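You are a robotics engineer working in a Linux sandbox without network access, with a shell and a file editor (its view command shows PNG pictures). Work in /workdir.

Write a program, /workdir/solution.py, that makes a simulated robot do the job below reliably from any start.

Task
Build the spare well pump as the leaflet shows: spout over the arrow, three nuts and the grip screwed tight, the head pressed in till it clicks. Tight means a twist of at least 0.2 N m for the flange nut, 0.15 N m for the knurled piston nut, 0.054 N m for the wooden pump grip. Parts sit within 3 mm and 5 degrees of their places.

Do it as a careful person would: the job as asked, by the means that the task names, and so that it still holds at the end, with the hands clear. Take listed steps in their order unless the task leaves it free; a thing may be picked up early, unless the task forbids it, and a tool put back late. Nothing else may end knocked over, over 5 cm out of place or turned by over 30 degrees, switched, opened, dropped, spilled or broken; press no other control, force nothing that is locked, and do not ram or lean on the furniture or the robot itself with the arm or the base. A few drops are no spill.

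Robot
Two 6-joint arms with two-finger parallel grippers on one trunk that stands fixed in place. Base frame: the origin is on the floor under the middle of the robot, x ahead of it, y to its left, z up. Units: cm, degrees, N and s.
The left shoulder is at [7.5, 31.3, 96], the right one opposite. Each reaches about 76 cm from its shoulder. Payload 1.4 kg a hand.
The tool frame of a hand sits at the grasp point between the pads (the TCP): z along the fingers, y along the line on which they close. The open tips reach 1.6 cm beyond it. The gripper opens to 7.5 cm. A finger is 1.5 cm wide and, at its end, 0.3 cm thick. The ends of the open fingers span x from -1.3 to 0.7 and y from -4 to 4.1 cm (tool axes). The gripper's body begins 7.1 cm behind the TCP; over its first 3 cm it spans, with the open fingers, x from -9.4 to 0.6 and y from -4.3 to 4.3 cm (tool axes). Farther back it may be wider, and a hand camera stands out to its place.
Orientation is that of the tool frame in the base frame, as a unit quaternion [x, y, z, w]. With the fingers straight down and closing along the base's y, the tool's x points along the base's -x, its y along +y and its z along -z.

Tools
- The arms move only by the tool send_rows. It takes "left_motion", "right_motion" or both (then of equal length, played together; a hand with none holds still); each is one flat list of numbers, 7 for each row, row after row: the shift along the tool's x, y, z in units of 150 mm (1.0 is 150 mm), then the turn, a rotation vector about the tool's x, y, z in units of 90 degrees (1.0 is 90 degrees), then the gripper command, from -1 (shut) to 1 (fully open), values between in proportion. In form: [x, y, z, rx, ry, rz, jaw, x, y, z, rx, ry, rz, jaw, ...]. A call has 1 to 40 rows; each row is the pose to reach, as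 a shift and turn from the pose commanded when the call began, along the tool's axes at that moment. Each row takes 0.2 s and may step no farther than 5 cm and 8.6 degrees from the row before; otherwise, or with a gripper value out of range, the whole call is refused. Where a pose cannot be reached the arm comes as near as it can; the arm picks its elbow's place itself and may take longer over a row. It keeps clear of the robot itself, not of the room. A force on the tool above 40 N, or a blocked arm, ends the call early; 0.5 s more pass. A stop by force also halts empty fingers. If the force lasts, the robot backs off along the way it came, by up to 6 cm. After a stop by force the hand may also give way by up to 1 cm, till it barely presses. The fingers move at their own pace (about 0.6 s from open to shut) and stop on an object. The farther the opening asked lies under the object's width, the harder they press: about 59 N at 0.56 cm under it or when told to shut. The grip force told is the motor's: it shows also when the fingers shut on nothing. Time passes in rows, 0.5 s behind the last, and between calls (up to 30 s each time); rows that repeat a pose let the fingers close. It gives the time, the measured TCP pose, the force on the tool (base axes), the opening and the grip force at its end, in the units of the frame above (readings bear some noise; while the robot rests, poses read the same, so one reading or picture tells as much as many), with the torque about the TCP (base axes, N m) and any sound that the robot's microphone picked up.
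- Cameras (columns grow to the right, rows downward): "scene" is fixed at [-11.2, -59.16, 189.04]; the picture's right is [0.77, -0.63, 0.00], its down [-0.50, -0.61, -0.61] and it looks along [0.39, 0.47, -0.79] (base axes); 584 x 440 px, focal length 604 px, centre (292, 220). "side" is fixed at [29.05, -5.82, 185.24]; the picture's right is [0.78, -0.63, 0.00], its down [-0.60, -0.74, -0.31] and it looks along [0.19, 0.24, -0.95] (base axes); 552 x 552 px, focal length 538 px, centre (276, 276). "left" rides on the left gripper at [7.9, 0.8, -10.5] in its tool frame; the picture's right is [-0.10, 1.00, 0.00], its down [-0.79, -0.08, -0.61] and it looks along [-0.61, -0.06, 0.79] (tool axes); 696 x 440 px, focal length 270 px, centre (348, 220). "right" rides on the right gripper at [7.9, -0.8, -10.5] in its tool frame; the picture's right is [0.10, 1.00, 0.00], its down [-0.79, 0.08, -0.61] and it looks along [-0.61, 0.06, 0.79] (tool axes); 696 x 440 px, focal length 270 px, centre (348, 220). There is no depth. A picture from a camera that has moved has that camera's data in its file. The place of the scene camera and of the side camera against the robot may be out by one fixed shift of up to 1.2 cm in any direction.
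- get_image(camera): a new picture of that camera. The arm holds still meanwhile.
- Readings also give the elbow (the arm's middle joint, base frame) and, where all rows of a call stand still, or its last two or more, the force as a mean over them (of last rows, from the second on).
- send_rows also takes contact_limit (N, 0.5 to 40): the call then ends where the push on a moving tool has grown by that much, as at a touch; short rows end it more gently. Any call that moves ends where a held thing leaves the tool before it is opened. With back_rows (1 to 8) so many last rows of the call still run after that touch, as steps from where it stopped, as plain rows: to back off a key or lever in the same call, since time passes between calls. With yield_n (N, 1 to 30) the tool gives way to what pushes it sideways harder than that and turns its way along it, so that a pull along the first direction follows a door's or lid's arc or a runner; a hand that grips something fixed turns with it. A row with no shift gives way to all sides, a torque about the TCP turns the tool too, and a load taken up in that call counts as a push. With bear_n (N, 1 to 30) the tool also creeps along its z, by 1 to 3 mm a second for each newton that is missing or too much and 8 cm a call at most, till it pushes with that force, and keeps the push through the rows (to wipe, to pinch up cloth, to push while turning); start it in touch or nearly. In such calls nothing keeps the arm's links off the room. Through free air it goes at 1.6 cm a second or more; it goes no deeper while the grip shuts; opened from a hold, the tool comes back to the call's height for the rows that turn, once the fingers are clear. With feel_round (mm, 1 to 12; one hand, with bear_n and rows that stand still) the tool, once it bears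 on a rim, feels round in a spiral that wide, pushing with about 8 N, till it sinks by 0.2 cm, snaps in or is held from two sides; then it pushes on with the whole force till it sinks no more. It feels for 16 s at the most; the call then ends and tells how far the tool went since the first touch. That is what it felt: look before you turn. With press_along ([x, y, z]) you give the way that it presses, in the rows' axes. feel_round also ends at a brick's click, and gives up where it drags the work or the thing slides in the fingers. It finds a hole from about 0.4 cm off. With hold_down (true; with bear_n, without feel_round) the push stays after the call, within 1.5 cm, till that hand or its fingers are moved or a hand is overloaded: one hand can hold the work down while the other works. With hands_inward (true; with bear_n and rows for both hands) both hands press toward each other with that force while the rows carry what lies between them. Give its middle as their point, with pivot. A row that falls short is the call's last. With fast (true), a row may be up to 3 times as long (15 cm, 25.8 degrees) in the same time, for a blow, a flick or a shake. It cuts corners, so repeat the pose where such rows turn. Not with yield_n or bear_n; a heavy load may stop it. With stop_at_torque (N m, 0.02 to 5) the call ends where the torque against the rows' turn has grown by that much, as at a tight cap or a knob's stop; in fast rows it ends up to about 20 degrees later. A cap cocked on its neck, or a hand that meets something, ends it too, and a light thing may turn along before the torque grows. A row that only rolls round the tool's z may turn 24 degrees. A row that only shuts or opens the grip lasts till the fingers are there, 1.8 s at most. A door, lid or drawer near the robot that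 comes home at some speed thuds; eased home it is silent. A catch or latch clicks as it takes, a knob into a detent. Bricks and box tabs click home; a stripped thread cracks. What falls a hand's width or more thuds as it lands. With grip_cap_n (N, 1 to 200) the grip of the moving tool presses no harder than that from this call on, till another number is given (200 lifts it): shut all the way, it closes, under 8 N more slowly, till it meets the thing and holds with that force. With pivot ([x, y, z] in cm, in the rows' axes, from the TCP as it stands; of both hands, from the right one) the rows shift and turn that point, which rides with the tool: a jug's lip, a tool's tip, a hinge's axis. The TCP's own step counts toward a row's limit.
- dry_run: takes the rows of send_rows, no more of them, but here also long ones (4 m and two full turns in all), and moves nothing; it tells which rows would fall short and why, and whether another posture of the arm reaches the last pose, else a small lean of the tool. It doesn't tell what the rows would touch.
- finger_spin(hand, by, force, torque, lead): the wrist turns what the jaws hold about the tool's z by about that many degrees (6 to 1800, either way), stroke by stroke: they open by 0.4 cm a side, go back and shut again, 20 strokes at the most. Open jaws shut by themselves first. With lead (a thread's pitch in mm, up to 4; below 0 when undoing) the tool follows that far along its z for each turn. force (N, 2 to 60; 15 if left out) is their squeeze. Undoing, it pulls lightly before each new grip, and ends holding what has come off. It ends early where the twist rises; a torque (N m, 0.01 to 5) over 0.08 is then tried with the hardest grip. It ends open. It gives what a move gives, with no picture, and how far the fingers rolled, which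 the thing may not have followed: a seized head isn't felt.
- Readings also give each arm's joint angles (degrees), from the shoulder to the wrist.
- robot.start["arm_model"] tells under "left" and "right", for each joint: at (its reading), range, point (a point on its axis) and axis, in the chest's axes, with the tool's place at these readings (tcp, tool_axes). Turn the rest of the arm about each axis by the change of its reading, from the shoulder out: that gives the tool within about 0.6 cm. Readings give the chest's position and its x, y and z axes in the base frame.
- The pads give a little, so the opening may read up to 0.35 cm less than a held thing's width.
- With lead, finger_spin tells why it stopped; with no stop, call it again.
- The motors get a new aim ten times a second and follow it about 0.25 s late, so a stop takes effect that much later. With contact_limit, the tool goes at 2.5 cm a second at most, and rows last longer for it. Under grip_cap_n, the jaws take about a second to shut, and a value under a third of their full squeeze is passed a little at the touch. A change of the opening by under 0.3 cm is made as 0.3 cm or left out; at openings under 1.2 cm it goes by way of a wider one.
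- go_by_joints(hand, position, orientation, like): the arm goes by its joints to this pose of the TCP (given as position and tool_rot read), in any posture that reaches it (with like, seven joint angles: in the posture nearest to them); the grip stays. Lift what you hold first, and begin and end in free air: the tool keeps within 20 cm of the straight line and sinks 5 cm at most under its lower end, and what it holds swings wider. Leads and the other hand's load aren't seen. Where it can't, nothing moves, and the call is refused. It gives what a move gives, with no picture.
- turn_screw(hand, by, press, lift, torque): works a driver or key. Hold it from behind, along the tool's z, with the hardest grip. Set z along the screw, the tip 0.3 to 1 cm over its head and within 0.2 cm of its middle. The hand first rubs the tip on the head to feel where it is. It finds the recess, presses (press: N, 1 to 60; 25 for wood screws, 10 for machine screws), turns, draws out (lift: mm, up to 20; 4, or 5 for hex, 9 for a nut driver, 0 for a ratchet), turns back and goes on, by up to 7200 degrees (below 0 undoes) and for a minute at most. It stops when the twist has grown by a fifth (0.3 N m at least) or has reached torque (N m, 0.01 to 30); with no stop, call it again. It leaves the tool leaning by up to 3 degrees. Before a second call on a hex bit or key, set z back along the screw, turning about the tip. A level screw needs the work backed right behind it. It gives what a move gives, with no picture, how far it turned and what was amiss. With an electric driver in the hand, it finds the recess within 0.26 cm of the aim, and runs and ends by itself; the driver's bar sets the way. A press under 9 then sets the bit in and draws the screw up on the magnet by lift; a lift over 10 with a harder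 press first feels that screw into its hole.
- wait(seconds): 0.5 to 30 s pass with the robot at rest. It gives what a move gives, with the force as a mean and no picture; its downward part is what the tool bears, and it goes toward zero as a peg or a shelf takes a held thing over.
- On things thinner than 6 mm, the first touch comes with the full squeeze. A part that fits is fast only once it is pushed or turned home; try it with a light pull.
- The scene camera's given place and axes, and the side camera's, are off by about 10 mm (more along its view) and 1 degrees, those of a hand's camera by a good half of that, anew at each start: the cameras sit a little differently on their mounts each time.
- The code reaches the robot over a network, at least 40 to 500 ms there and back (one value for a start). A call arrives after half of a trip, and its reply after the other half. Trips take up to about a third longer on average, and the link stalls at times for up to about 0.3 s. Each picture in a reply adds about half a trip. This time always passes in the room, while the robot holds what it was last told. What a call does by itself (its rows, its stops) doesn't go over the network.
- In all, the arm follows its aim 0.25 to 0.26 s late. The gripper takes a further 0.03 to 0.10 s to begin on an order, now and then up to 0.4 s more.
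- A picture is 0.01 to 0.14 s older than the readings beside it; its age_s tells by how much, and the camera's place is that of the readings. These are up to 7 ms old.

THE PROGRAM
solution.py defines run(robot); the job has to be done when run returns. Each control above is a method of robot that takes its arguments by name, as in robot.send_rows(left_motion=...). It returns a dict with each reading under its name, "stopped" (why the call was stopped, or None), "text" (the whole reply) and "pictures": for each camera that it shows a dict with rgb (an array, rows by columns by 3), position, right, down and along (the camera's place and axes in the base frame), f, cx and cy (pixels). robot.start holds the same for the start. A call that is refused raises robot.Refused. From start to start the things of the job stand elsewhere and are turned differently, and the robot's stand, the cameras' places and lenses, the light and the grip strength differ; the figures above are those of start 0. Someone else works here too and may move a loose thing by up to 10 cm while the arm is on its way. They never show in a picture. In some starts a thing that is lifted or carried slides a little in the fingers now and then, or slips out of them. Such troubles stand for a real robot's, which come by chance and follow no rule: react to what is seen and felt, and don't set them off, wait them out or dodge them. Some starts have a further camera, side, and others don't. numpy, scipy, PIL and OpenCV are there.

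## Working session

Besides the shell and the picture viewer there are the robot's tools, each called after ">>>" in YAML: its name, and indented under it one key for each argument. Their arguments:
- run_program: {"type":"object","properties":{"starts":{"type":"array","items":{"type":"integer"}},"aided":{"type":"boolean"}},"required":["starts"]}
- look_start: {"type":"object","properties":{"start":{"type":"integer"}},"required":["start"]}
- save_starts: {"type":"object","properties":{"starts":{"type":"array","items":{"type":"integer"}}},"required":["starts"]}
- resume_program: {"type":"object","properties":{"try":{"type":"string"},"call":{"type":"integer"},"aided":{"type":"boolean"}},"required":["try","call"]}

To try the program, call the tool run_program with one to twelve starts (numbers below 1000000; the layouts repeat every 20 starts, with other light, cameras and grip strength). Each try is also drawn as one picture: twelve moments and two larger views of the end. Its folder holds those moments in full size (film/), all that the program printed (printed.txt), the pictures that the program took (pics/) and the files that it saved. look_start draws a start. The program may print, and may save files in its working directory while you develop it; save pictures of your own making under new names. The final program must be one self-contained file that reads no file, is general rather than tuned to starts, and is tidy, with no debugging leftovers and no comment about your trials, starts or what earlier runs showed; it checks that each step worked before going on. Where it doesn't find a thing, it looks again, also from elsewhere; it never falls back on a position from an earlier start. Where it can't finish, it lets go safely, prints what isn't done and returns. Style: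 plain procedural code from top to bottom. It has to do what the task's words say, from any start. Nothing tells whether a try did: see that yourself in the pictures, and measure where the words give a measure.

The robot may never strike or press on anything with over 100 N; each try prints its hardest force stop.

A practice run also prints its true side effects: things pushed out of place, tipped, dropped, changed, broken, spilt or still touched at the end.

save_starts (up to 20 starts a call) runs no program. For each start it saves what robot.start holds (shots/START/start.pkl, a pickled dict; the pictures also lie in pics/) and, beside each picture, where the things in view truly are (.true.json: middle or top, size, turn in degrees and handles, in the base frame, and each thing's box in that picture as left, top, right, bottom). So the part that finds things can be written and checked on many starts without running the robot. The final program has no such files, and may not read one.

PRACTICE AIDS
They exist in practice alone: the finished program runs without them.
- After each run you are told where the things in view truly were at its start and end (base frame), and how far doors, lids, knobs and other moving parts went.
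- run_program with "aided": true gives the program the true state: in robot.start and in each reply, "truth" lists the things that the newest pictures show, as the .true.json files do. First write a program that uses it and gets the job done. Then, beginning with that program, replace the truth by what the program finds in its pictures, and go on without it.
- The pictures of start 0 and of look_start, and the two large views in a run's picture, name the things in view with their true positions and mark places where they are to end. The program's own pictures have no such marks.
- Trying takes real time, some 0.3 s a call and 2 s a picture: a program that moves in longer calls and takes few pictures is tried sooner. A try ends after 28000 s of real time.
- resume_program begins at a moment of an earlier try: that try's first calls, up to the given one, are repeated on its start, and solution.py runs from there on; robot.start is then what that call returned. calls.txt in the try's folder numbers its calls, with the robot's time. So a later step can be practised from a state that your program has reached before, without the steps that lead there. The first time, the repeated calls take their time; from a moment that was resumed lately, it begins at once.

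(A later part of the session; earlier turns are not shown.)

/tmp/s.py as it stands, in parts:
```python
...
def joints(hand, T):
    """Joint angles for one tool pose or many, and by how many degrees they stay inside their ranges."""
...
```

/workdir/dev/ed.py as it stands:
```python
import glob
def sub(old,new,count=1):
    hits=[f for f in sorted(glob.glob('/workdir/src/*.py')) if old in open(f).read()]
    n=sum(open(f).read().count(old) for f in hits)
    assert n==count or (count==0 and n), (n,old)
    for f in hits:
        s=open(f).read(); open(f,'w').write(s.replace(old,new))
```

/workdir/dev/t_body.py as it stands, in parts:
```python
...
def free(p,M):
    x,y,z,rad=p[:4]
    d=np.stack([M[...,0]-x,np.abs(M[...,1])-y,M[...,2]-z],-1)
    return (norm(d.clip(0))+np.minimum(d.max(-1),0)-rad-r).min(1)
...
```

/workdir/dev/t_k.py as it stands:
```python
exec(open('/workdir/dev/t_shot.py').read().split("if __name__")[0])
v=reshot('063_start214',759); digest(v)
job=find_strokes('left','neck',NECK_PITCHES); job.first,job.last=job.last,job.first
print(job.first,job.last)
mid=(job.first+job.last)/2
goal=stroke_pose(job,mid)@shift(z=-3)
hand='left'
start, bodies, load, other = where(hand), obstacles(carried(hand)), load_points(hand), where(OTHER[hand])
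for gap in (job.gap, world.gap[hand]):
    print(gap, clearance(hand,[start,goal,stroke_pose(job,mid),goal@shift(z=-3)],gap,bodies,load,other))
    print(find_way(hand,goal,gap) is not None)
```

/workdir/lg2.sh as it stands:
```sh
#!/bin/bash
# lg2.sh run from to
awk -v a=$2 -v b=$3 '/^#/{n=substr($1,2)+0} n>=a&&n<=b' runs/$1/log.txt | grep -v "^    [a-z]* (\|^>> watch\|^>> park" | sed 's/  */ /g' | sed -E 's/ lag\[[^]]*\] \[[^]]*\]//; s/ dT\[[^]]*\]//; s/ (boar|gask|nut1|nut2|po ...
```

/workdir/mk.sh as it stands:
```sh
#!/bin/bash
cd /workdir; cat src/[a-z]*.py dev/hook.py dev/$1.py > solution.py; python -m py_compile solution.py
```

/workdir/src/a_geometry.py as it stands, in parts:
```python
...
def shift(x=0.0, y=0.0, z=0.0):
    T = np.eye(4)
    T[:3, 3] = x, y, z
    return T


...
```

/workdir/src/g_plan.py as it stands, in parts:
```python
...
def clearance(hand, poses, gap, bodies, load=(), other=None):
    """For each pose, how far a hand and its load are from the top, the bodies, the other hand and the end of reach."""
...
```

```bash
cd /workdir; W=150 ./lg2.sh 063_start219 420 520 | grep -v "^#[0-9]* t[0-9]* . n[0-9][0-9]* .*g7.4\|>> search" | head -130
```

```text
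#420 t626 r n1 (58.50 -32.86 76.25 h1.3 p29.8 r-0.1) F[-4.8, -0.3, 1.6] T[0.0, 0.04, -0.02] g3.2/0.0 
#421 t626 r n1 (58.75 -32.92 76.35 h1.5 p29.9 r-0.1) F[-2.0, -0.3, 0.7] T[0.02, -0.02, 0.0] g3.2/0.1 
#422 t628 r n3 (58.76 -32.87 76.31 h1.5 p30.1 r0.1) F[0.3, -0.9, 1.9] T[0.08, 0.02, 0.01] g1.35/53.7  
#423 t629 r n1 (58.47 -32.80 76.49 h1.5 p29.4 r0.2) F[2.4, -0.4, -2.9] T[0.03, -0.05, 0.03] g1.35/53.0 
#424 t631 r n7 (52.15 -32.78 76.60 h1.2 p28.7 r0.2) F[2.3, -0.3, -2.9] T[0.07, 0.08, -0.04] g1.35/53.1 
#425 t632 r n1 (52.39 -32.80 76.31 h1.2 p29.2 r0.2) F[-1.1, -0.4, 0.6] T[0.03, 0.03, 0.01] g1.35/52.9 
>> lay piston (53.36 -32.14 74.15 tilt96.2@-89 yaw90.2)
#426 t633 r n2 (52.56 -32.84 76.31 h1.5 p29.9 r0.3) F[-0.2, 0.8, 1.2] T[0.02, 0.07, -0.06] g3.17/0.0 
#427 t634 r n3 (50.76 -33.02 79.65 h1.2 p29.9 r0.2) F[2.3, 0.1, -1.4] T[-0.04, -0.02, -0.01] g3.17/0.1 
>> nudged ['grip']
#428 look r head:485/97 grip:178/100 pist:615/97 righ:225/100 |
>> expect piston 615/0.97/0.77
>> reach right shank (53.69 -41.96 73.96 h-87.6 p20.0 r0.0)
#429 t638 r n11 (53.22 -40.64 79.87 h-82.1 p21.7 r1.0) F[2.9, 0.0, -0.9] T[0.0, 0.0, -0.01] g2.57/0.0 
#430 t639 r n1 (53.59 -40.71 77.90 h-87.4 p20.1 r-0.0) F[-4.2, 0.6, 0.9] T[-0.03, 0.01, -0.04] g2.57/0.1 
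#431 look r pist:534/97 righ:131/59 |
>> expect piston 534/0.97/0.73
#432 t641 r n2 (53.70 -41.62 75.55 h-88.0 p20.2 r-1.1) F[-1.8, 1.0, 1.6] T[0.02, 0.04, -0.02] g2.57/0.0 
#433 look r pist:574/97 righ:131/56 |
#434 t642 r n1 (53.68 -42.13 74.18 h-88.1 p20.1 r-1.0) F[-0.9, 0.9, 0.2] T[0.0, 0.03, 0.02] g2.57/0.1 
#435 t643 r n1 (53.64 -42.07 73.99 h-88.0 p20.1 r-1.0) F[0.2, 0.5, 0.0] T[0.0, 0.03, 0.0] g2.57/0.1 
#436 t646 r n3 (53.66 -42.12 73.95 h-88.0 p20.3 r-0.9) F[2.8, -0.7, 1.5] T[0.04, 0.0, -0.02] g0.73/42.3 {'grip_cap_n': 7} 
#437 t647 r n2 (53.71 -42.07 73.97 h-88.1 p20.4 r-1.1) F[-2.1, 0.7, 0.4] T[0.01, -0.02, 0.01] g2.94/0.1 
#438 t650 r n3 (53.65 -42.11 73.87 h-88.0 p20.2 r-1.1) F[-0.3, 0.2, 0.6] T[-0.04, -0.03, -0.02] g0.76/42.9 {'grip_cap_n': 7} 
#439 t651 r n2 (53.65 -42.10 73.87 h-88.0 p20.2 r-1.1) F[-0.8, -0.3, -0.4] T[0.01, 0.03, 0.0] g2.74/0.1 
#440 t654 r n3 (53.63 -42.11 73.87 h-88.0 p20.4 r-0.9) F[3.7, -0.7, -0.5] T[0.05, 0.04, -0.02] g0.76/41.3 {'grip_cap_n': 7} 
#441 t655 r n2 (53.64 -42.10 73.87 h-88.0 p20.4 r-0.9) F[0.1, 0.0, 0.0] T[0.02, 0.0, 0.01] g3.04/0.2 
#442 t658 r n3 (53.61 -42.11 73.86 h-88.1 p20.5 r-1.1) F[-0.7, 0.0, -1.6] T[0.02, -0.04, 0.03] g0.76/42.0 {'grip_cap_n': 7} 
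#443 t659 r n2 (53.61 -42.11 73.86 h-88.1 p20.5 r-1.1) F[-0.5, -0.3, 1.4] T[0.01, 0.03, 0.0] g2.84/0.0 
#444 t662 r n3 (53.61 -42.11 73.86 h-88.1 p20.5 r-1.1) F[0.5, -0.1, 0.1] T[-0.03, 0.01, -0.04] g0.76/29.4 {'grip_cap_n': 7} 
#445 t663 r n2 (53.61 -42.11 73.86 h-88.1 p20.5 r-1.1) F[-0.1, 0.4, 0.6] T[-0.01, 0.01, -0.01] g2.67/0.2 
#446 t666 r n3 (53.61 -42.11 73.86 h-88.1 p20.5 r-1.1) F[0.1, -0.3, -0.9] T[-0.01, 0.03, -0.03] g0.76/42.2 {'grip_cap_n': 7} 
#447 t667 r n2 (53.61 -42.11 73.86 h-88.1 p20.5 r-1.1) F[0.1, 0.0, -0.3] T[-0.02, 0.01, -0.01] g2.94/0.0 
#448 t670 r n3 (53.62 -42.11 73.86 h-88.1 p20.5 r-1.1) F[0.5, -0.2, -0.2] T[0.0, 0.01, -0.04] g0.76/42.5 {'grip_cap_n': 7} 
#449 t672 r n2 (53.62 -42.11 73.86 h-88.1 p20.5 r-1.1) F[0.5, -0.5, -0.4] T[-0.03, 0.0, 0.03] g2.74/0.1 
#450 t674 r n3 (53.62 -42.11 73.86 h-88.1 p20.5 r-1.1) F[-0.9, -0.2, -0.1] T[0.05, -0.01, 0.01] g0.76/41.3 {'grip_cap_n': 7} 
#451 t676 r n2 (53.62 -42.11 73.86 h-88.1 p20.5 r-1.1) F[0.4, -0.1, 1.0] T[0.02, 0.02, -0.02] g3.14/0.1 
#452 t678 r n3 (53.62 -42.11 73.87 h-88.1 p20.5 r-1.1) F[-0.4, 0.5, 0.2] T[-0.01, -0.03, -0.01] g0.76/29.8 {'grip_cap_n': 7} 
#453 t680 r n2 (53.62 -42.11 73.87 h-88.1 p20.5 r-1.1) F[-0.3, -0.4, 1.7] T[0.01, -0.01, -0.03] g2.87/0.2 
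#454 t682 r n3 (53.62 -42.11 73.87 h-88.1 p20.5 r-1.1) F[0.0, -0.5, -0.2] T[0.06, 0.0, -0.01] g0.76/27.5 {'grip_cap_n': 7} 
#455 t684 r n2 (53.62 -42.11 73.87 h-88.1 p20.5 r-1.1) F[-0.6, 0.0, 0.7] T[-0.01, -0.03, -0.01] g2.67/0.0 
#456 t687 r n3 (53.63 -42.11 73.87 h-88.1 p20.5 r-1.1) F[-0.1, 0.8, -0.5] T[0.0, -0.01, -0.02] g0.76/42.0 {'grip_cap_n': 7} 
#457 t688 r n2 (53.63 -42.11 73.87 h-88.1 p20.5 r-1.1) F[0.2, -0.2, 0.4] T[0.0, 0.0, 0.02] g3.04/0.1 
#458 t691 r n3 (53.63 -42.11 73.87 h-88.1 p20.5 r-1.1) F[0.0, 0.2, 0.0] T[0.0, 0.01, -0.01] g0.76/42.1 {'grip_cap_n': 7} 
#459 t692 r n2 (53.63 -42.11 73.87 h-88.1 p20.5 r-1.1) F[0.4, 0.0, 0.4] T[0.02, -0.01, 0.0] g2.84/0.1 
!!!! Trouble('the fingers press too hard on the rod') ['insert_piston', 'bring_in', 'fetch', 'move_aside', 'stand_piston']
>> free_hands 
#460 t693 r n2 (53.63 -42.11 73.88 h-88.1 p20.5 r-1.1) F[-0.4, -0.4, 0.2] T[0.02, 0.0, 0.02] g4.26/0.1  
#461 t694 r n3 (53.62 -40.75 77.31 h-87.9 p20.4 r-1.2) F[-0.3, -0.1, -0.3] T[0.02, 0.01, 0.01] g4.26/0.0 
#462 t698 r n12 (26.93 -38.07 100.96 h9.6 p20.0 r-0.2) F[0.9, 1.4, -0.8] T[-0.04, 0.01, -0.05] g4.26/0.2 
#465 t702 l n4 (43.86 30.11 98.11 h-35.3 p25.1 r-0.0) F[-1.8, -0.8, -0.6] T[-0.02, 0.02, -0.04] g0.0/41.2 
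#469 t706 l n4 (37.73 8.34 102.07 h-15.3 p24.9 r-0.1) F[-1.9, 2.4, -1.2] T[-0.04, 0.03, -0.03] g0.0/39.3 
#470 t707 l n1 (38.12 7.98 102.10 h-15.0 p25.3 r-0.1) F[-1.7, 2.6, -1.9] T[-0.01, 0.05, -0.01] g0.0/39.5 
#472 t710 l n8 (27.43 37.59 100.93 h-9.8 p20.5 r0.0) F[-1.1, -0.8, -1.3] T[0.02, -0.04, 0.02] g0.0/39.5 
#473 t711 l n1 (26.84 38.07 100.97 h-10.0 p19.9 r0.1) F[0.4, -0.6, -0.2] T[0.07, 0.02, 0.0] g0.0/39.5 
#476 t715 r n5 (43.74 -30.04 98.04 h35.2 p25.0 r0.1) F[-2.1, 0.5, -1.8] T[0.0, 0.0, 0.01] g0.0/41.0 
#480 t719 r n4 (38.16 -8.18 102.06 h15.1 p24.8 r0.3) F[-2.6, -1.5, -2.5] T[0.03, 0.04, 0.06] g0.0/41.0 
#482 t722 r n8 (26.87 -37.88 100.86 h9.8 p20.0 r-0.2) F[-1.1, 0.8, -1.9] T[-0.06, -0.01, -0.03] g0.0/40.7 
 nut1 (51.36 11.71 77.87 tilt0.1@97 yaw-56.0) foot 
 nut2 (51.19 -1.53 77.85 tilt0.3@81 yaw4.3) foot 
== survey2 call 482 t 722 real 1170
>>>> put the piston in
>> reach right shank (53.58 -42.09 74.22 h-87.9 p20.0 r0.0)
#483 t727 r n12 (53.40 -40.77 78.18 h-88.1 p20.1 r0.2) F[-2.8, 0.3, -0.2] T[0.05, 0.0, 0.02] g2.61/0.0 
#484 look r pist:480/97 righ:131/61 |
>> expect piston 480/0.97/0.70
#485 t728 r n2 (53.58 -41.36 75.93 h-88.2 p20.0 r-1.2) F[-3.8, 1.1, 0.6] T[-0.01, -0.02, -0.02] g2.61/0.1 
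#486 look r pist:586/96 righ:131/50 |
#487 t730 r n1 (53.59 -42.11 74.58 h-88.0 p19.9 r-1.1) F[-0.1, -0.7, 0.1] T[0.02, 0.0, 0.01] g2.61/0.1 
#488 t730 r n1 (53.59 -42.31 74.13 h-88.1 p19.9 r-1.4) F[-0.4, 0.2, -0.2] T[0.02, 0.0, -0.03] g2.61/0.0 
#489 t733 r n3 (53.61 -42.35 74.05 h-88.1 p20.2 r-1.3) F[3.1, 0.0, 0.0] T[-0.04, 0.02, -0.04] g0.76/19.3 {'grip_cap_n': 7} 
#490 t734 r n2 (53.59 -42.31 74.09 h-88.1 p20.2 r-1.7) F[-1.9, 0.5, 0.1] T[0.02, -0.01, 0.02] g2.97/0.0 
#491 t737 r n3 (53.58 -42.36 74.01 h-88.1 p20.1 r-1.7) F[0.0, -0.4, -0.3] T[0.0, 0.05, -0.02] g0.76/42.3 {'grip_cap_n': 7} 
#492 t739 r n2 (53.59 -42.34 74.02 h-88.1 p20.1 r-1.7) F[-0.4, -0.5, -0.9] T[0.02, 0.02, -0.02] g2.74/0.0 
#493 t741 r n3 (53.57 -42.37 73.97 h-88.1 p20.0 r-1.7) F[-0.2, 0.0, -0.6] T[-0.03, 0.03, 0.0] g0.79/4.3 {'grip_cap_n': 7} 
#494 t746 r n20 (53.11 -30.56 86.30 h-88.2 p20.5 r-1.9) F[0.1, -0.2, -3.2] T[-0.11, 0.0, 0.03] g0.76/41.7 
#495 look r pist:435/100 righ:171/28/t96! | piston d[-0.04 -0.15 -3.86] off[ 1.4 -26. -9.19] tilt69.0
>> expect piston 435/1.00/1.00
>> set_down right piston
#496 t754 r n19 (36.03 11.70 96.91 h55.0 p89.6 r0.2) F[2.0, 1.0, -2.5] T[-0.08, 0.04, 0.02] g0.76/42.7 
#497 t756 r n5 (45.80 25.27 86.17 h59.6 p89.7 r-0.2) F[-3.2, -3.9, 0.4] T[0.02, -0.06, -0.02] g0.76/41.9 
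#498 look r pist:364/97 righ:171/30/t85! | piston d[-0.06 -0.13 -0.18] off[ -4.51 21.98 -14.64] tilt0.8
#499 t758 r n1 (45.82 25.15 84.60 h59.8 p90.2 r-0.2) F[-3.5, -3.7, 0.0] T[-0.01, -0.03, 0.01] g0.76/42.2 
#500 t758 r n1 (45.74 25.63 85.10 h60.1 p91.1 r-0.3) F[-2.1, -1.6, -2.0] T[0.04, -0.05, 0.04] g0.76/43.0 
#501 t759 r n1 (45.78 25.58 84.89 h60.1 p90.7 r-0.3) F[-0.3, -0.5, -1.6] T[-0.01, -0.02, 0.01] g0.76/42.3 
#502 t761 r n3 (45.76 25.50 84.46 h60.0 p90.5 r-0.3) F[-1.8, -3.7, 0.1] T[-0.12, 0.03, 0.0] g0.76/42.7 
#503 t762 r n2 (45.92 25.69 85.32 h60.1 p92.4 r-0.5) F[0.1, -0.5, -0.7] T[-0.09, 0.05, 0.01] g2.54/0.1  
#504 t763 r n3 (43.90 22.09 84.96 h59.9 p92.4 r-0.6) F[1.2, 1.9, -0.6] T[-0.02, 0.05, 0.0] g2.54/0.2 
>> lay piston (46.80 27.35 73.18 tilt0.0@0 yaw149.7)
#506 look r pist:592/99 righ:266/89 |
>> expect piston 592/0.99/0.96
>> reach left piston (46.26 26.70 88.41 h-51.6 p69.7 r-0.2)
#510 look l pist:590/99 left:251/100 |
>> expect piston 590/0.99/0.98
#511 t776 l n3 (43.63 28.81 89.70 h-50.0 p69.1 r0.3) F[2.4, 0.6, -0.6] T[0.03, 0.02, -0.01] g2.54/0.0 
#512 look l grip:71/95 pist:398/100 left:265/97 |
>> expect piston 398/1.00/1.00
#513 t778 l n2 (45.24 27.00 88.99 h-49.9 p69.2 r-0.3) F[-0.1, 0.4, 0.1] T[-0.04, 0.05, -0.06] g2.54/0.1 
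#514 look l grip:77/97 pist:441/100 left:264/95 |
#515 t779 l n1 (46.11 25.89 88.67 h-49.8 p69.3 r-0.2) F[-1.5, -0.1, 0.0] T[-0.01, -0.01, -0.04] g2.54/0.1 
#516 t780 l n1 (46.50 25.87 88.38 h-49.9 p69.4 r-0.2) F[-0.2, 1.2, 2.1] T[-0.02, 0.02, -0.02] g2.54/0.1 
#517 t781 l n3 (46.57 25.90 88.39 h-49.9 p69.4 r-0.2) F[-1.1, -1.6, 0.3] T[0.02, -0.05, -0.01] g0.69/53.3  
#518 t783 l n3 (46.67 25.83 91.86 h-49.7 p69.6 r0.2) F[0.1, 1.6, -2.9] T[0.02, -0.07, -0.03] g0.69/53.3 
#519 look l head:65/95 grip:82/94 pist:416/100 left:193/86 | piston d[-0.16 -0.13 0.14] off[ -4.61 20.43 -12.76] tilt0.5
>> expect piston 416/1.00/1.00
#520 t786 l n6 (45.74 10.07 108.12 h-34.9 p69.3 r-0.1) F[-2.0, 1.7, -4.9] T[-0.01, -0.05, 0.0] g0.69/52.9 
```

```bash
cd /workdir; W=170 ./lg2.sh 063_start207 462 500 | head -70; grep -h "^t \|^== s" runs/063_start2*/printed.txt | tail -3; grep -h "^== s" runs/063_start214/log.txt
```

```text
#462 look r pist:375/99 righ:119/40/t97! | piston d[ 0.02 -0.02 -0. ] off[ 0.18 0.06 -0.57] tilt0.4
#463 t702 r n16 (50.20 6.78 94.76 h45.1 p69.9 r-0.2) F[1.0, 0.6, -1.7] T[-0.05, 0.07, 0.04] g0.73/49.6 
#464 look l head:118/98 pist:124/100 left:106/86 | piston d[-0.01 -0.01 -0. ] off[ 0.05 0.06 -9.8 ] tilt0.4
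#465 look r pist:200/99 righ:119/38/t98! | piston d[ 0.1 -0.08 -0.19] off[ 0.16 -0.03 -9.99] tilt0.4
#466 t704 r n2 (50.61 6.86 95.34 h44.9 p71.7 r-0.7) F[0.9, 0.8, 0.6] T[-0.02, 0.01, -0.02] g2.55/0.1  
#467 t705 r n3 (48.08 4.08 96.48 h44.8 p71.8 r-0.5) F[1.8, 1.3, -0.2] T[0.01, 0.06, -0.02] g2.55/0.1 
>> seat piston 10.20
#468 look l head:119/98 pist:167/99 left:61/87 |
#469 look r pist:247/100 righ:237/95 |
>> expect piston 167/0.99/1.00 247/1.00/1.00
 piston depth 10.22 (0.06 -0.03 6.03 tilt0.7@125 yaw-149.6)
== s7 call 469 t 705 real 1113
>>>> put the seal on
>> reach right seal (48.95 -26.25 75.03 h-74.8 p22.5 r6.6)
#470 t708 l n8 (27.03 37.98 100.97 h-10.0 p20.0 r0.0) F[-0.6, -1.0, -0.8] T[0.0, -0.01, 0.04] g7.49/0.1 
#471 t712 r n16 (48.36 -25.32 78.80 h-74.7 p22.7 r7.1) F[-2.5, -1.2, 0.1] T[-0.04, 0.0, 0.0] g6.03/0.0 
>> nudged ['grip']
#472 look r head:735/96 grip:64/100 righ:278/97 |
>> expect seal 282/0.04/0.00
!!!! Trouble('the seal is not where it should be') ['thread_on', 'bring_in', 'fetch', 'pick', 'reach', 'expect']
>> free_hands 
#473 t714 r n2 (48.40 -25.29 78.82 h-74.7 p22.8 r7.1) F[-0.3, -0.2, -0.2] T[0.0, 0.01, -0.01] g7.44/0.0  
#474 t715 r n2 (47.53 -24.21 82.46 h-74.6 p22.8 r7.0) F[-0.1, 0.1, -1.5] T[0.01, 0.01, -0.02] g7.44/0.1 
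#475 t718 r n11 (27.15 -38.36 100.90 h9.9 p20.0 r0.2) F[0.1, 0.4, -1.9] T[0.0, -0.03, -0.04] g7.44/0.0 
#476 t719 r n1 (26.98 -37.89 101.09 h10.6 p20.1 r0.1) F[0.7, -0.4, 1.2] T[-0.02, -0.01, -0.01] g7.44/0.0 
#477 t720 l n3 (36.05 44.13 99.06 h-24.9 p19.8 r0.1) F[-2.4, -1.2, -1.7] T[0.03, 0.02, 0.06] g7.49/0.1 
#479 t722 l n4 (43.88 30.13 98.13 h-34.9 p24.7 r-0.2) F[-3.6, -1.1, -0.9] T[0.01, 0.07, -0.06] g0.0/33.2 
#481 t725 l n5 (29.94 19.87 98.09 h-10.1 p0.1 r0.0) F[2.4, -1.7, 0.3] T[-0.02, 0.0, -0.01] g7.49/0.0 
#483 t727 l n4 (38.03 7.94 102.10 h-15.1 p24.7 r-0.0) F[-3.1, 1.7, -2.6] T[-0.01, 0.02, -0.02] g0.0/36.0 
#485 t729 l n8 (26.98 37.84 101.18 h-9.8 p20.1 r0.4) F[-1.2, -0.8, -1.7] T[0.01, -0.02, -0.01] g0.0/35.8 
#486 t731 r n3 (36.04 -43.77 98.99 h24.9 p20.2 r-0.4) F[-2.9, 2.4, -1.6] T[-0.03, 0.0, -0.07] g7.44/0.0 
#488 t733 r n5 (43.82 -29.72 98.02 h35.2 p25.0 r-0.1) F[-0.8, 0.4, -0.4] T[0.0, 0.02, 0.01] g0.0/39.4 
#490 t735 r n5 (29.98 -19.82 97.90 h10.5 p0.4 r0.3) F[3.3, 0.2, 1.0] T[0.0, 0.01, 0.04] g7.49/0.0 
#492 t737 r n4 (37.79 -7.74 102.04 h15.4 p25.0 r0.1) F[-3.0, -1.6, -1.3] T[0.04, 0.0, 0.05] g0.0/33.4 
#494 t740 r n9 (27.00 -37.78 100.97 h10.3 p20.3 r-0.0) F[1.1, -1.0, 1.7] T[0.01, 0.0, -0.04] g0.0/33.7 
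>> search []
>> search []
>> search ['seal']
>> lay seal (42.12 -31.11 72.00 tilt0.0@0 yaw0.0)
>> search []
 nut1 (49.78 13.48 77.89 tilt0.3@18 yaw-84.4) foot 
 nut2 (50.75 0.32 77.90 tilt0.2@-30 yaw35.7) foot 
== survey4 call 494 t 740 real 1142
>> examine seal
#495 t746 r n7 (39.52 -31.96 79.45 h20.1 p35.2 r-0.6) F[-1.0, 0.5, 1.6] T[0.02, 0.06, 0.02] g7.46/0.1 
#496 look r head:154/98 grip:300/91 righ:287/100 |
#497 t750 r n12 (41.19 -28.31 79.27 h-69.6 p35.2 r-0.1) F[-2.2, -1.5, 0.2] T[0.01, 0.0, 0.03] g7.46/0.1 
#498 look r grip:84/82 righ:287/97 |
>> lay seal (42.22 -31.12 72.00 tilt0.0@0 yaw0.0)
>> lay seal (41.50 -31.33 74.10 tilt90.0@-168 yaw-168.0)
>> lay seal (42.14 -31.15 72.00 tilt0.1@-58 yaw-3.5)
>> expect seal 275/0.72/0.82 279/0.78/0.66
>>>> put the seal on
>> reach right seal (41.77 -31.60 74.21 h54.4 p45.2 r0.3)
#499 t755 r n16 (40.14 -33.56 77.06 h54.8 p45.3 r0.1) F[0.5, -1.3, -2.7] T[0.01, -0.07, 0.06] g6.06/0.1 
#500 look r head:176/98 righ:279/100 |
>> expect seal 282/0.88/0.69
t 1314 calls 866 real 1921
t 1606 calls 870 real 2374
t 1427 calls 958 real 2018
== survey1 call 20 t 37 real 55
== s0 call 113 t 203 real 330
== s1 call 142 t 249 real 412
== s2 call 175 t 296 real 488
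== s3 call 217 t 357 real 591
== s4 call 267 t 423 real 692
== s5 call 295 t 464 real 773
== s6 call 398 t 704 real 1128
== s7 call 431 t 752 real 1176
== s8 call 477 t 820 real 1238
== s9 call 507 t 867 real 1288
== s10 call 645 t 1151 real 1639
== survey2 call 667 t 1192 real 1668
== s11 call 726 t 1282 real 1771
== survey3 call 782 t 1372 real 1846
== s12 call 838 t 1537 real 2271
== s13 call 868 t 1599 real 2366
```

```bash
cd /workdir/dev; PYTHONPATH=.:$PYTHONPATH python - <<'E'
from ed import sub
sub("""        free[1:][np.abs(np.diff(joints(hand, poses)[0][:, :3], axis=0)).max(1) > 7] = 0
        for count in range(5, 18):
            room = np.lib.stride_tricks.sliding_window_view(free, count).min(1)
""","""        free[1:][np.abs(np.diff(joints(hand, poses)[0][:, :3], axis=0)).max(1) > 7] = 0
        way_in = clearance(hand, poses @ shift(z=-3.5), job.gap, bodies, other=other)
        for count in range(5, 18):
            room = np.lib.stride_tricks.sliding_window_view(free, count).min(1)
            room[way_in[count // 2:][:len(room)] < 0] = 0
""",1)
sub("""            stalled = len(depths[hand]) > 3 and depths[hand][-1] < max(depths[hand][:-3]) + 0.05
""","""            earlier = depths[hand][:-max(240 // (job.first - job.last), 3)]
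            stalled = len(earlier) > 0 and depths[hand][-1] < max(earlier) + 0.05
""",1)
E
python t_k.py; cat mall.sh; (OMP_NUM_THREADS=1 timeout 280 python mock.py 14 3 7 | tail -5 &  OMP_NUM_THREADS=1 timeout 280 python mock.py 13 16 2 | tail -5; wait)
```

```text
-85 -25
2.1799999999999997 [3.66 1.82 0.33 2.87]
True
7.49 [3.42 1.88 1.32 3.88]
True
#!/bin/bash
cd /workdir/dev; export OMP_NUM_THREADS=1
(timeout 570 python mock.py 0 1 2 3 4 5 6 7 8 9 $@ > /tmp/m0.txt 2>&1 & timeout 570 python mock.py 10 11 12 13 14 15 16 17 18 19 $@ > /tmp/m1.txt 2>&1; wait); cat /tmp/m0.txt /tmp/m1.txt
14 ok pist(60,-18) popp(37,-8) nut2(44,26) Dl Dl Dl sq49 sq0 foot [50.51  3.99] -176 t1011 calls 402 looks 239 cpu 31
3 ok popp(52,19) nut1(57,-18) nut2(44,-14) Dl nut2(52,-16) Dr LOW[-1.3  2.9]reach/travel sq48 sq0 foot [49.74  0.79] -177 t1018 calls 406 looks 239 cpu 32
7 ok pist(64,-14) popp(40,29) nut2(47,34) nut1(40,22) Dl Dl LOW[-0.9  2.9]reach/travel sq49 sq0 foot [49.45  5.98] -176 t1013 calls 402 looks 242 cpu 31
13 ok popp(46,-17) nut1(39,-12) nut2(54,-15) Dl Dl Dl sq41 sq0 foot [50.41  4.02] 176 t995 calls 402 looks 236 cpu 31
16 ok pist(64,-18) popp(47,29) seal(40,24) nut2(44,-11) nut1(50,36) Dl Dl Dl Dl Dl Dl sq50 sq0 foot [50.39  3.98] -175 t1128 calls 453 looks 260 cpu 31
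2 ok pist(54,-16) knur(44,-11)L90 popp(47,26) seal(54,36) nut2(44,22) nut1(64,-8) Dl Dl sq35 sq0 foot [52.25  4.06] 170 t1065 calls 426 looks 253 cpu 36
```

```bash
cd /workdir; cp -r src v/src_old_14; ./mk.sh x7; df -h . | tail -1
```

```text
/dev/vda        252G   17G   65G  20% /
```

>>> run_program:
  starts: [213,215,216,202]

```text
start 213: the program ran to its end; ended at 1836 s after 1315 calls; force stops 0; side effects: none; picture: runs/064_start213/film.png
truly, at the start (base frame, cm): pump foot middle [56.7, 13.8, 76.4], turned -5.0 degrees; rubber gasket middle [41.8, 32.5, 74.1], turned -91.0 degrees; brass poppet middle [33.3, 7.0, 73.6], turned 146.0 degrees; pump barrel middle [55.1, 32.4, 79.4], turned -91.0 degrees; pump piston middle [62.7, -20.1, 81.4], turned -2.0 degrees; leather seal middle [35.7, -29.6, 73.9], turned 178.0 degrees; flange nut middle [42.9, -5.4, 74.0], turned 159.0 degrees; flange nut middle [52.7, -4.3, 74.0], turned -22.0 degrees; knurled piston nut middle [64.2, -31.1, 74.5], turned -77.0 degrees; pump head middle [55.2, -30.6, 74.6], turned -91.0 degrees; wooden pump grip middle [42.2, -28.5, 75.1], turned -91.0 degrees; pump board middle [51.5, 3.4, 73.2], turned -91.0 degrees
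truly, at the end (base frame, cm): pump foot middle [55.3, 3.7, 76.4], turned -101.0 degrees; rubber gasket middle [54.8, 3.8, 76.9], turned 79.0 degrees; brass poppet middle [54.8, 3.8, 76.8], turned -178.0 degrees; pump barrel middle [52.2, 4.3, 83.3], turned -101.0 degrees; pump piston middle [54.8, 3.9, 87.6], turned -42.0 degrees; leather seal middle [54.8, 3.9, 81.4], turned 66.0 degrees; flange nut middle [53.5, -2.7, 78.7], turned 133.0 degrees; flange nut middle [56.0, 10.3, 78.7], turned -132.0 degrees; knurled piston nut middle [54.8, 4.0, 82.3], turned 96.0 degrees; pump head middle [54.7, 3.8, 90.4], turned -131.0 degrees; wooden pump grip middle [54.7, 3.7, 96.3], turned -135.0 degrees; pump board middle [51.7, 3.3, 73.2], turned -91.0 degrees
While trying to screw the grip on: the piston is not between the fingers.
While trying to screw the grip on: the left hand has no room to turn the piston.
dev: real-time cap
t 1836 calls 1316 real 4801

start 215: the program ran to its end; ended at 687 s after 456 calls; force stops 0; side effects: none; picture: runs/064_start215/film.png
truly, at the start (base frame, cm): pump foot middle [68.6, 17.0, 76.4], turned -90.0 degrees; rubber gasket middle [52.0, 46.0, 74.1], turned -90.0 degrees; brass poppet middle [54.6, 27.5, 74.8], turned 8.0 degrees; pump barrel middle [65.4, 46.0, 79.4], turned -90.0 degrees; pump piston middle [47.8, -21.9, 81.4], turned -37.0 degrees; leather seal middle [68.5, -25.8, 73.6], turned -172.0 degrees; flange nut middle [52.7, 14.7, 74.0], turned 115.0 degrees; flange nut middle [56.5, 9.6, 74.0], turned -150.0 degrees; knurled piston nut middle [43.0, 31.0, 73.2], turned 93.0 degrees; pump head middle [66.0, -17.0, 74.6], turned -90.0 degrees; wooden pump grip middle [53.0, -15.0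, 75.1], turned -90.0 degrees; pump board middle [62.0, 17.0, 73.2], turned -90.0 degrees
truly, at the end (base frame, cm): pump foot middle [52.7, 5.2, 76.4], turned -88.0 degrees; rubber gasket middle [52.1, 5.1, 76.9], turned 92.0 degrees; brass poppet middle [52.1, 5.1, 76.8], turned -48.0 degrees; pump barrel middle [49.4, 5.0, 83.3], turned -88.0 degrees; pump piston middle [47.7, -21.9, 81.4], turned -37.0 degrees; leather seal middle [68.5, -25.9, 73.6], turned -171.0 degrees; flange nut middle [49.4, 23.9, 74.0], turned 158.0 degrees; flange nut middle [59.5, 41.5, 74.0], turned -137.0 degrees; knurled piston nut middle [49.6, 30.3, 74.4], turned -164.0 degrees; pump head middle [65.9, -17.0, 74.6], turned -90.0 degrees; wooden pump grip middle [52.9, -15.0, 75.1], turned -90.0 degrees; pump board middle [61.9, 17.0, 73.2], turned -90.0 degrees; pump leaflet middle [92.0, 19.4, 85.3], turned -90.0 degrees
While trying to bring the foot within reach: the board is not to be seen.
While trying to bring the foot within reach: the board is not to be seen.
While trying to bring the foot within reach: the board is not to be seen.
While trying to bring the foot within reach: the board is not to be seen.
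While trying to put the first flange nut on: the nut1 is not where it should be.
While trying to put the first flange nut on: the nut2 is not where it should be.
While trying to put the first flange nut on: the nut1 is out of reach.
While trying to put the first flange nut on: the nut2 is not where it should be.
dev: stop after Trouble('the nut1 is out of reach')
t 687 calls 456 real 1088

start 216: the program ran to its end; ended at 1430 s after 928 calls; force stops 0; side effects: none; picture: runs/064_start216/film.png
truly, at the start (base frame, cm): pump foot middle [59.2, 14.6, 76.4], turned 91.0 degrees; rubber gasket middle [42.0, 41.0, 74.1], turned -90.0 degrees; brass poppet middle [35.0, 41.2, 73.6], turned -80.0 degrees; pump barrel middle [55.4, 41.0, 79.4], turned -90.0 degrees; pump piston middle [63.2, -8.2, 81.4], turned 44.0 degrees; leather seal middle [40.0, -5.0, 73.9], turned 29.0 degrees; flange nut middle [46.7, 17.8, 74.0], turned 7.0 degrees; flange nut middle [41.8, 15.3, 74.0], turned -180.0 degrees; knurled piston nut middle [52.0, -15.2, 74.5], turned -22.0 degrees; pump head middle [56.0, -22.0, 74.6], turned -90.0 degrees; wooden pump grip middle [43.0, -20.0, 75.1], turned -90.0 degrees; pump board middle [52.0, 12.0, 73.2], turned -90.0 degrees
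truly, at the end (base frame, cm): pump foot middle [52.8, 4.5, 76.4], turned -86.0 degrees; rubber gasket middle [52.2, 4.5, 76.9], turned 94.0 degrees; brass poppet middle [52.2, 4.4, 76.8], turned -140.0 degrees; pump barrel middle [49.5, 4.4, 83.3], turned -86.0 degrees; pump piston middle [52.1, 4.5, 87.6], turned 24.0 degrees; leather seal middle [52.0, 4.6, 81.4], turned -98.0 degrees; flange nut middle [51.8, 11.1, 78.7], turned -117.0 degrees; flange nut middle [52.6, -2.1, 78.7], turned -175.0 degrees; knurled piston nut middle [52.0, 4.6, 82.3], turned -161.0 degrees; pump head middle [52.1, 4.5, 90.2], turned -79.0 degrees; wooden pump grip middle [52.3, 4.4, 96.3], turned -88.0 degrees
The pump is built.
t 1430 calls 928 real 3413

start 202: the program ran to its end; ended at 631 s after 430 calls; force stops 0; side effects: spare pump barrel is still touched; picture: runs/064_start202/film.png
truly, at the start (base frame, cm): pump foot middle [63.6, 19.2, 76.4], turned -94.0 degrees; rubber gasket middle [47.0, 41.0, 74.1], turned -90.0 degrees; brass poppet middle [44.0, 10.6, 74.8], turned 42.0 degrees; pump barrel middle [60.4, 41.0, 79.4], turned -90.0 degrees; pump piston middle [66.1, -3.5, 81.4], turned 167.0 degrees; leather seal middle [45.9, 1.8, 73.9], turned -79.0 degrees; flange nut middle [53.0, 3.6, 74.0], turned 124.0 degrees; flange nut middle [51.8, 20.9, 74.0], turned -34.0 degrees; knurled piston nut middle [38.2, -14.3, 73.2], turned -84.0 degrees; pump head middle [61.0, -22.0, 74.6], turned -90.0 degrees; wooden pump grip middle [48.0, -20.0, 75.1], turned -90.0 degrees; pump board middle [57.0, 12.0, 73.2], turned -90.0 degrees
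truly, at the end (base frame, cm): pump foot middle [52.3, 5.0, 76.4], turned -89.0 degrees; rubber gasket middle [51.5, 5.0, 77.5], turned 91.0 degrees; brass poppet middle [51.6, 5.0, 76.8], turned -12.0 degrees; pump barrel middle [50.6, 4.8, 84.5], turned -89.0 degrees; pump piston middle [54.4, -15.9, 81.4], turned 154.0 degrees; leather seal middle [54.7, 36.6, 73.9], turned -45.0 degrees; flange nut middle [49.4, -11.1, 74.0], turned 42.0 degrees; flange nut middle [51.6, 11.6, 79.7], turned -107.0 degrees; knurled piston nut middle [45.0, -12.2, 74.4], turned 30.0 degrees; pump head middle [61.0, -22.0, 74.6], turned -90.0 degrees; wooden pump grip middle [48.0, -20.0, 75.1], turned -90.0 degrees; pump board middle [57.0, 12.0, 73.2], turned -90.0 degrees; pump leaflet middle [85.2, 11.1, 85.3], turned -86.0 degrees
While trying to put the second flange nut on: the nut2 is not between the fingers.
While trying to put the second flange nut on: the nut2 is not between the fingers.
While trying to put the second flange nut on: the nut2 is not between the fingers.
dev: stop after Trouble('the nut2 is not between the fingers')
t 630 calls 430 real 1165
```

```bash
cd /workdir; for r in 213 215 202; do echo == $r; grep -n "^!!!!\|^== \|^>>>>" runs/064_start$r/log.txt | cut -c1-190; done
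```

```text
== 213
47:== survey1 call 22 t 32 real 46
48:>>>> bring the foot within reach
192:== s0 call 121 t 164 real 255
193:>>>> lay the gasket on
238:== s1 call 154 t 204 real 325
239:>>>> put the poppet in
291:== s2 call 194 t 244 real 390
292:>>>> set the barrel on
367:== s3 call 255 t 302 real 490
368:>>>> put the first flange nut on
421:== s4 call 296 t 343 real 565
422:>>>> put the second flange nut on
460:== s5 call 324 t 374 real 620
461:>>>> tighten the flange nuts
651:== s6 call 487 t 655 real 1480
652:>>>> put the piston in
701:== s7 call 522 t 693 real 1551
702:>>>> put the seal on
771:== s8 call 579 t 749 real 1686
772:>>>> put the knurled nut on
836:== s9 call 632 t 800 real 1808
837:>>>> tighten the knurled nut
1010:== s10 call 778 t 1054 real 2610
1011:>>>> press the head in
1086:== s11 call 841 t 1118 real 2698
1087:>>>> screw the grip on
1331:!!!! Trouble('the piston is not between the fingers') ['screw_on_grip', 'tighten_grip', 'twist_grip', 'twist_grip', 'shut_on']
1373:== survey2 call 1078 t 1601 real 4119
1374:>>>> screw the grip on
1620:!!!! Trouble('the left hand has no room to turn the piston') ['screw_on_grip', 'tighten_grip', 'find_strokes']
== 215
105:== survey5 call 92 t 138 real 182
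123:>>>> bring the foot within reach
302:== s0 call 215 t 314 real 471
303:>>>> lay the gasket on
356:== s1 call 255 t 361 real 572
357:>>>> put the poppet in
398:== s2 call 285 t 402 real 635
399:>>>> set the barrel on
474:== s3 call 348 t 473 real 754
475:>>>> put the first flange nut on
486:!!!! Trouble('the nut1 is not where it should be') ['put_on_nut', 'bring_in', 'fetch', 'pick', 'reach', 'expect']
522:== survey6 call 374 t 516 real 821
577:== survey7 call 401 t 572 real 910
599:>>>> put the first flange nut on
602:!!!! Trouble('the nut1 is out of reach') ['put_on_nut', 'bring_in', 'fetch', 'move_aside']
635:== survey8 call 429 t 628 real 1000
678:== survey9 call 452 t 676 real 1073
702:>>>> put the first flange nut on
703:!!!! Trouble('the nut1 is out of reach') ['put_on_nut', 'bring_in', 'fetch', 'move_aside']
== 202
45:== survey1 call 20 t 34 real 54
62:>>>> bring the foot within reach
279:== s0 call 170 t 256 real 386
280:>>>> lay the gasket on
323:== s1 call 200 t 299 real 479
324:>>>> put the poppet in
368:== s2 call 233 t 344 real 557
369:>>>> set the barrel on
425:== s3 call 278 t 398 real 648
426:>>>> put the first flange nut on
473:== s4 call 313 t 444 real 729
474:>>>> put the second flange nut on
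493:!!!! Trouble('the nut2 is not between the fingers') ['put_on_nut', 'bring_in', 'fetch', 'pick', 'take_hold', 'shut_on']
527:== survey2 call 349 t 501 real 844
528:>>>> put the second flange nut on
545:!!!! Trouble('the nut2 is not between the fingers') ['put_on_nut', 'bring_in', 'fetch', 'pick', 'take_hold', 'shut_on']
579:== survey3 call 383 t 557 real 970
580:>>>> put the second flange nut on
597:!!!! Trouble('the nut2 is not between the fingers') ['put_on_nut', 'bring_in', 'fetch', 'pick', 'take_hold', 'shut_on']
631:== survey4 call 417 t 611 real 1118
632:>>>> put the second flange nut on
649:!!!! Trouble('the nut2 is not between the fingers') ['put_on_nut', 'bring_in', 'fetch', 'pick', 'take_hold', 'shut_on']
```

View /workdir/runs/064_start202/film.png

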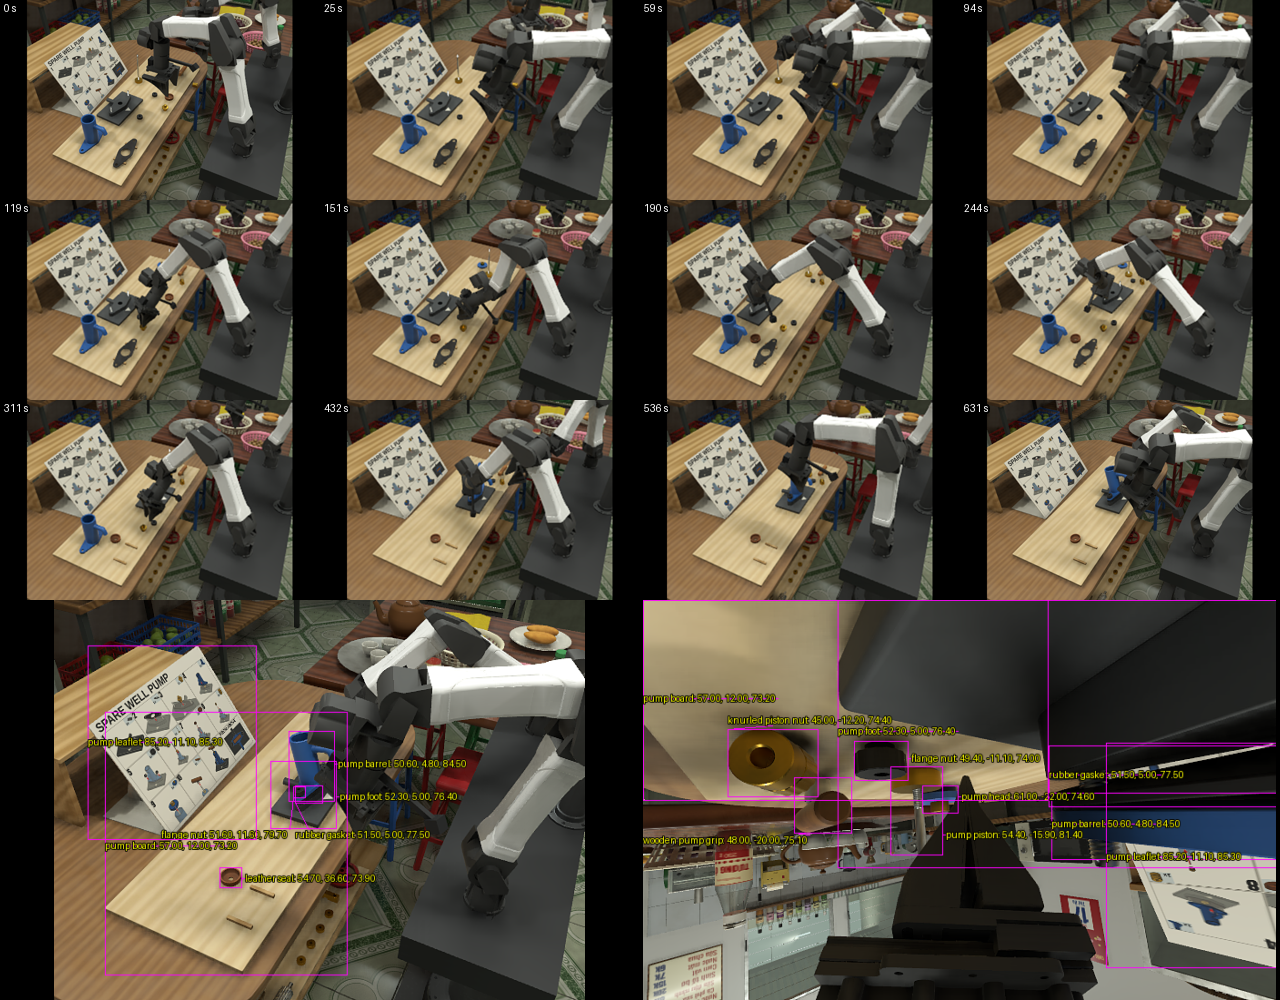

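```bash
cd /workdir; W=200 ./lg2.sh 064_start202 310 327; W=200 ./lg2.sh 064_start202 349 361; sed -n 515,527p runs/064_start202/log.txt
```

```text
#310 t443 l n2 (50.72 12.24 80.94 h-55.1 p49.2 r0.1) F[-0.3, 0.0, 0.7] T[-0.02, 0.03, 0.0] g4.39/0.0  
#311 t444 l n3 (48.98 14.82 83.55 h-55.0 p49.3 r0.0) F[2.4, -0.4, -1.4] T[0.01, 0.01, 0.0] g4.39/0.0 
>> seat nut1 0.92
>> expect nut1 232/0.99/0.93 136/0.90/0.74
 nut1 depth 1.04 (-0.06 -6.59 5.36 tilt1.0@-180 yaw125.4)
== s4 call 313 t 444 real 729
>>>> put the second flange nut on
>> reach right nut2 (48.93 -10.67 75.12 h-52.1 p45.0 r-0.2)
#314 t449 l n10 (27.06 37.97 100.88 h-9.8 p20.1 r-0.1) F[2.0, 0.7, 0.6] T[0.02, -0.01, 0.03] g4.39/0.0 
#315 t452 r n9 (47.33 -8.54 78.88 h-40.3 p45.0 r0.2) F[-0.8, -1.8, 1.6] T[0.01, 0.06, -0.02] g4.37/0.1 
#316 t453 r n2 (47.23 -8.48 78.04 h-51.9 p44.9 r-0.3) F[2.5, 2.3, -0.8] T[-0.05, -0.02, 0.02] g4.37/0.1 
#317 look r head:127/91 grip:176/85 pist:337/94 righ:233/95 |
>> expect nut2 230/0.98/0.68
#318 t455 r n2 (49.03 -9.03 76.92 h-52.0 p45.3 r2.6) F[-0.8, 0.9, 2.6] T[0.06, -0.11, -0.03] g4.37/0.0 ['the right forearm leant on something, up to 8 N']
#319 look r head:120/96 grip:166/98 pist:298/94 righ:233/94 |
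#320 t457 r n1 (51.12 -9.01 76.64 h-52.7 p45.9 r6.7) F[-3.6, -1.5, 6.5] T[0.25, -0.37, 0.01] g4.37/0.2 ['the right forearm leant on something, up to 15 N']
#321 t458 r n1 (51.51 -9.49 76.08 h-53.4 p45.7 r4.9) F[-0.5, -1.5, 10.1] T[0.37, -0.56, -0.01] g4.37/0.0 ['the right forearm leant on something, up to 28 N']
#322 t459 r n1 (51.77 -8.95 75.72 h-53.1 p45.4 r6.2) F[-2.6, -4.4, 10.5] T[0.48, -0.61, 0.04] g4.37/0.0 ['the right forearm leant on something, up to 29 N']
#323 t460 r n1 (51.85 -8.87 75.68 h-53.2 p45.5 r6.4) F[-0.8, -2.3, 11.8] T[0.39, -0.63, -0.01] g4.37/0.0 ['the right forearm leant on something, up to 32 N', 'hardest press of base, trunk or arm so fa
#324 t461 r n1 (51.91 -8.85 75.66 h-53.2 p45.5 r6.4) F[-2.8, -4.5, 12.2] T[0.43, -0.67, -0.04] g4.37/0.0 ['the right forearm leant on something, up to 33 N', 'hardest press of base, trunk or arm so fa
#325 t462 r n1 (51.99 -8.86 75.64 h-53.2 p45.6 r6.6) F[-2.6, -4.1, 12.9] T[0.41, -0.65, -0.01] g4.37/0.0 ['the right forearm leant on something, up to 32 N', 'hardest press of base, trunk or arm so fa
#326 t463 r n1 (52.01 -8.84 75.65 h-53.2 p45.6 r6.6) F[-3.1, -3.6, 11.6] T[0.42, -0.64, 0.02] g4.37/0.0 ['the right forearm leant on something, up to 32 N', 'hardest press of base, trunk or arm so far
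#327 t464 r n1 (52.04 -8.82 75.64 h-53.2 p45.5 r6.7) F[-2.1, -3.3, 11.5] T[0.46, -0.64, 0.0] g4.37/0.1 ['the right forearm leant on something, up to 31 N', 'hardest press of base, trunk or arm so far:
#349 t501 r n8 (26.94 -37.84 100.93 h9.9 p20.1 r-0.2) F[-1.3, 1.1, -1.5] T[-0.01, -0.04, -0.04] g0.0/39.9 ['hardest press of base, trunk or arm so far: 33 N']
>> search []
>> search []
>> search []
>> search []
 nut1 (51.26 11.57 78.67 tilt1.0@-2 yaw-53.4) foot 
 nut2 (49.27 -11.13 73.22 tilt0.2@71 yaw-72.6) None 
== survey2 call 349 t 501 real 844
>>>> put the second flange nut on
>> reach right nut2 (48.91 -10.65 75.13 h-52.6 p45.1 r-0.2)
#350 t506 r n11 (47.17 -8.31 78.01 h-52.4 p45.1 r-0.3) F[-3.0, -3.5, 1.6] T[0.04, 0.01, 0.03] g4.43/0.0 ['hardest press of base, trunk or arm so far: 33 N']
#351 look r head:129/93 grip:169/87 pist:351/97 righ:233/91 |
>> expect nut2 225/0.99/0.69
#352 t508 r n2 (49.45 -8.58 77.03 h-52.5 p45.5 r4.0) F[-1.6, 1.1, 3.9] T[0.15, -0.21, 0.01] g4.43/0.0 ['the right forearm leant on something, up to 9 N', 'hardest press of base, trunk or arm so far: 3
#353 look r head:123/92 grip:158/93 pist:290/87 righ:229/96 |
#354 t510 r n1 (51.47 -9.05 76.60 h-52.3 p46.6 r7.5) F[0.7, 3.1, 7.2] T[0.38, -0.41, 0.0] g4.41/0.1 ['the right forearm leant on something, up to 15 N', 'hardest press of base, trunk or arm so far: 33
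#355 t511 r n1 (51.24 -9.26 76.26 h-52.2 p45.6 r4.6) F[-3.1, -1.9, 9.0] T[0.4, -0.56, -0.03] g4.43/0.1 ['the right forearm leant on something, up to 25 N', 'hardest press of base, trunk or arm so far:
#356 t512 r n1 (51.29 -9.16 75.77 h-52.2 p45.5 r4.6) F[-3.8, -3.7, 12.1] T[0.34, -0.54, -0.01] g4.43/0.0 ['the right forearm leant on something, up to 30 N', 'hardest press of base, trunk or arm so fa
#357 t513 r n1 (51.45 -9.00 75.60 h-52.5 p45.3 r5.4) F[-3.7, -3.7, 11.7] T[0.36, -0.6, -0.03] g4.43/0.1 ['the right forearm leant on something, up to 32 N', 'hardest press of base, trunk or arm so far
#358 t514 r n1 (51.50 -8.97 75.61 h-52.4 p45.2 r5.6) F[-4.3, -4.2, 11.6] T[0.41, -0.64, 0.01] g4.43/0.0 ['the right forearm leant on something, up to 31 N', 'hardest press of base, trunk or arm so far
#359 t516 r n1 (51.79 -8.83 75.55 h-52.5 p45.6 r6.3) F[-1.5, -2.2, 12.1] T[0.4, -0.59, -0.01] g4.43/0.1 ['the right forearm leant on something, up to 32 N', 'hardest press of base, trunk or arm so far
#360 t516 r n1 (51.83 -8.80 75.55 h-52.4 p45.6 r6.6) F[-0.7, -2.3, 10.9] T[0.44, -0.67, -0.02] g4.43/0.0 ['the right forearm leant on something, up to 32 N', 'hardest press of base, trunk or arm so fa
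#361 t518 r n1 (51.84 -8.78 75.56 h-52.4 p45.6 r6.7) F[0.3, -0.6, 10.2] T[0.45, -0.72, 0.01] g4.43/0.1 ['the right forearm leant on something, up to 29 N', 'hardest press of base, trunk or arm so far:
>> search []
    foot (51.33 4.99 73.30 tilt0.2@-46 yaw-178.8) None 
    gasket (51.38 5.04 76.78 tilt0.2@-7 yaw1.2) foot 
    barrel (51.26 4.94 77.11 tilt0.0@-71 yaw-178.9) foot 
    poppet (51.33 5.12 75.24 tilt0.7@-147 yaw-48.3) foot 
    nut1 (51.26 11.57 78.67 tilt1.0@-2 yaw-53.4) foot 
    nut2 (49.27 -11.13 73.22 tilt0.2@71 yaw-72.6) None 
    piston (53.93 -15.90 73.23 tilt0.6@-116 yaw-18.9) None 
    seal (54.48 36.47 73.27 tilt0.3@84 yaw20.2) None 
    knurl (43.92 -11.06 74.38 tilt88.8@-61 yaw-38.1) None 
    head (60.53 -22.05 73.19 tilt0.5@115 yaw1.0) None 
    grip (47.53 -20.08 73.22 tilt0.4@-4 yaw179.7) None 
== survey2 call 349 t 501 real 844
```

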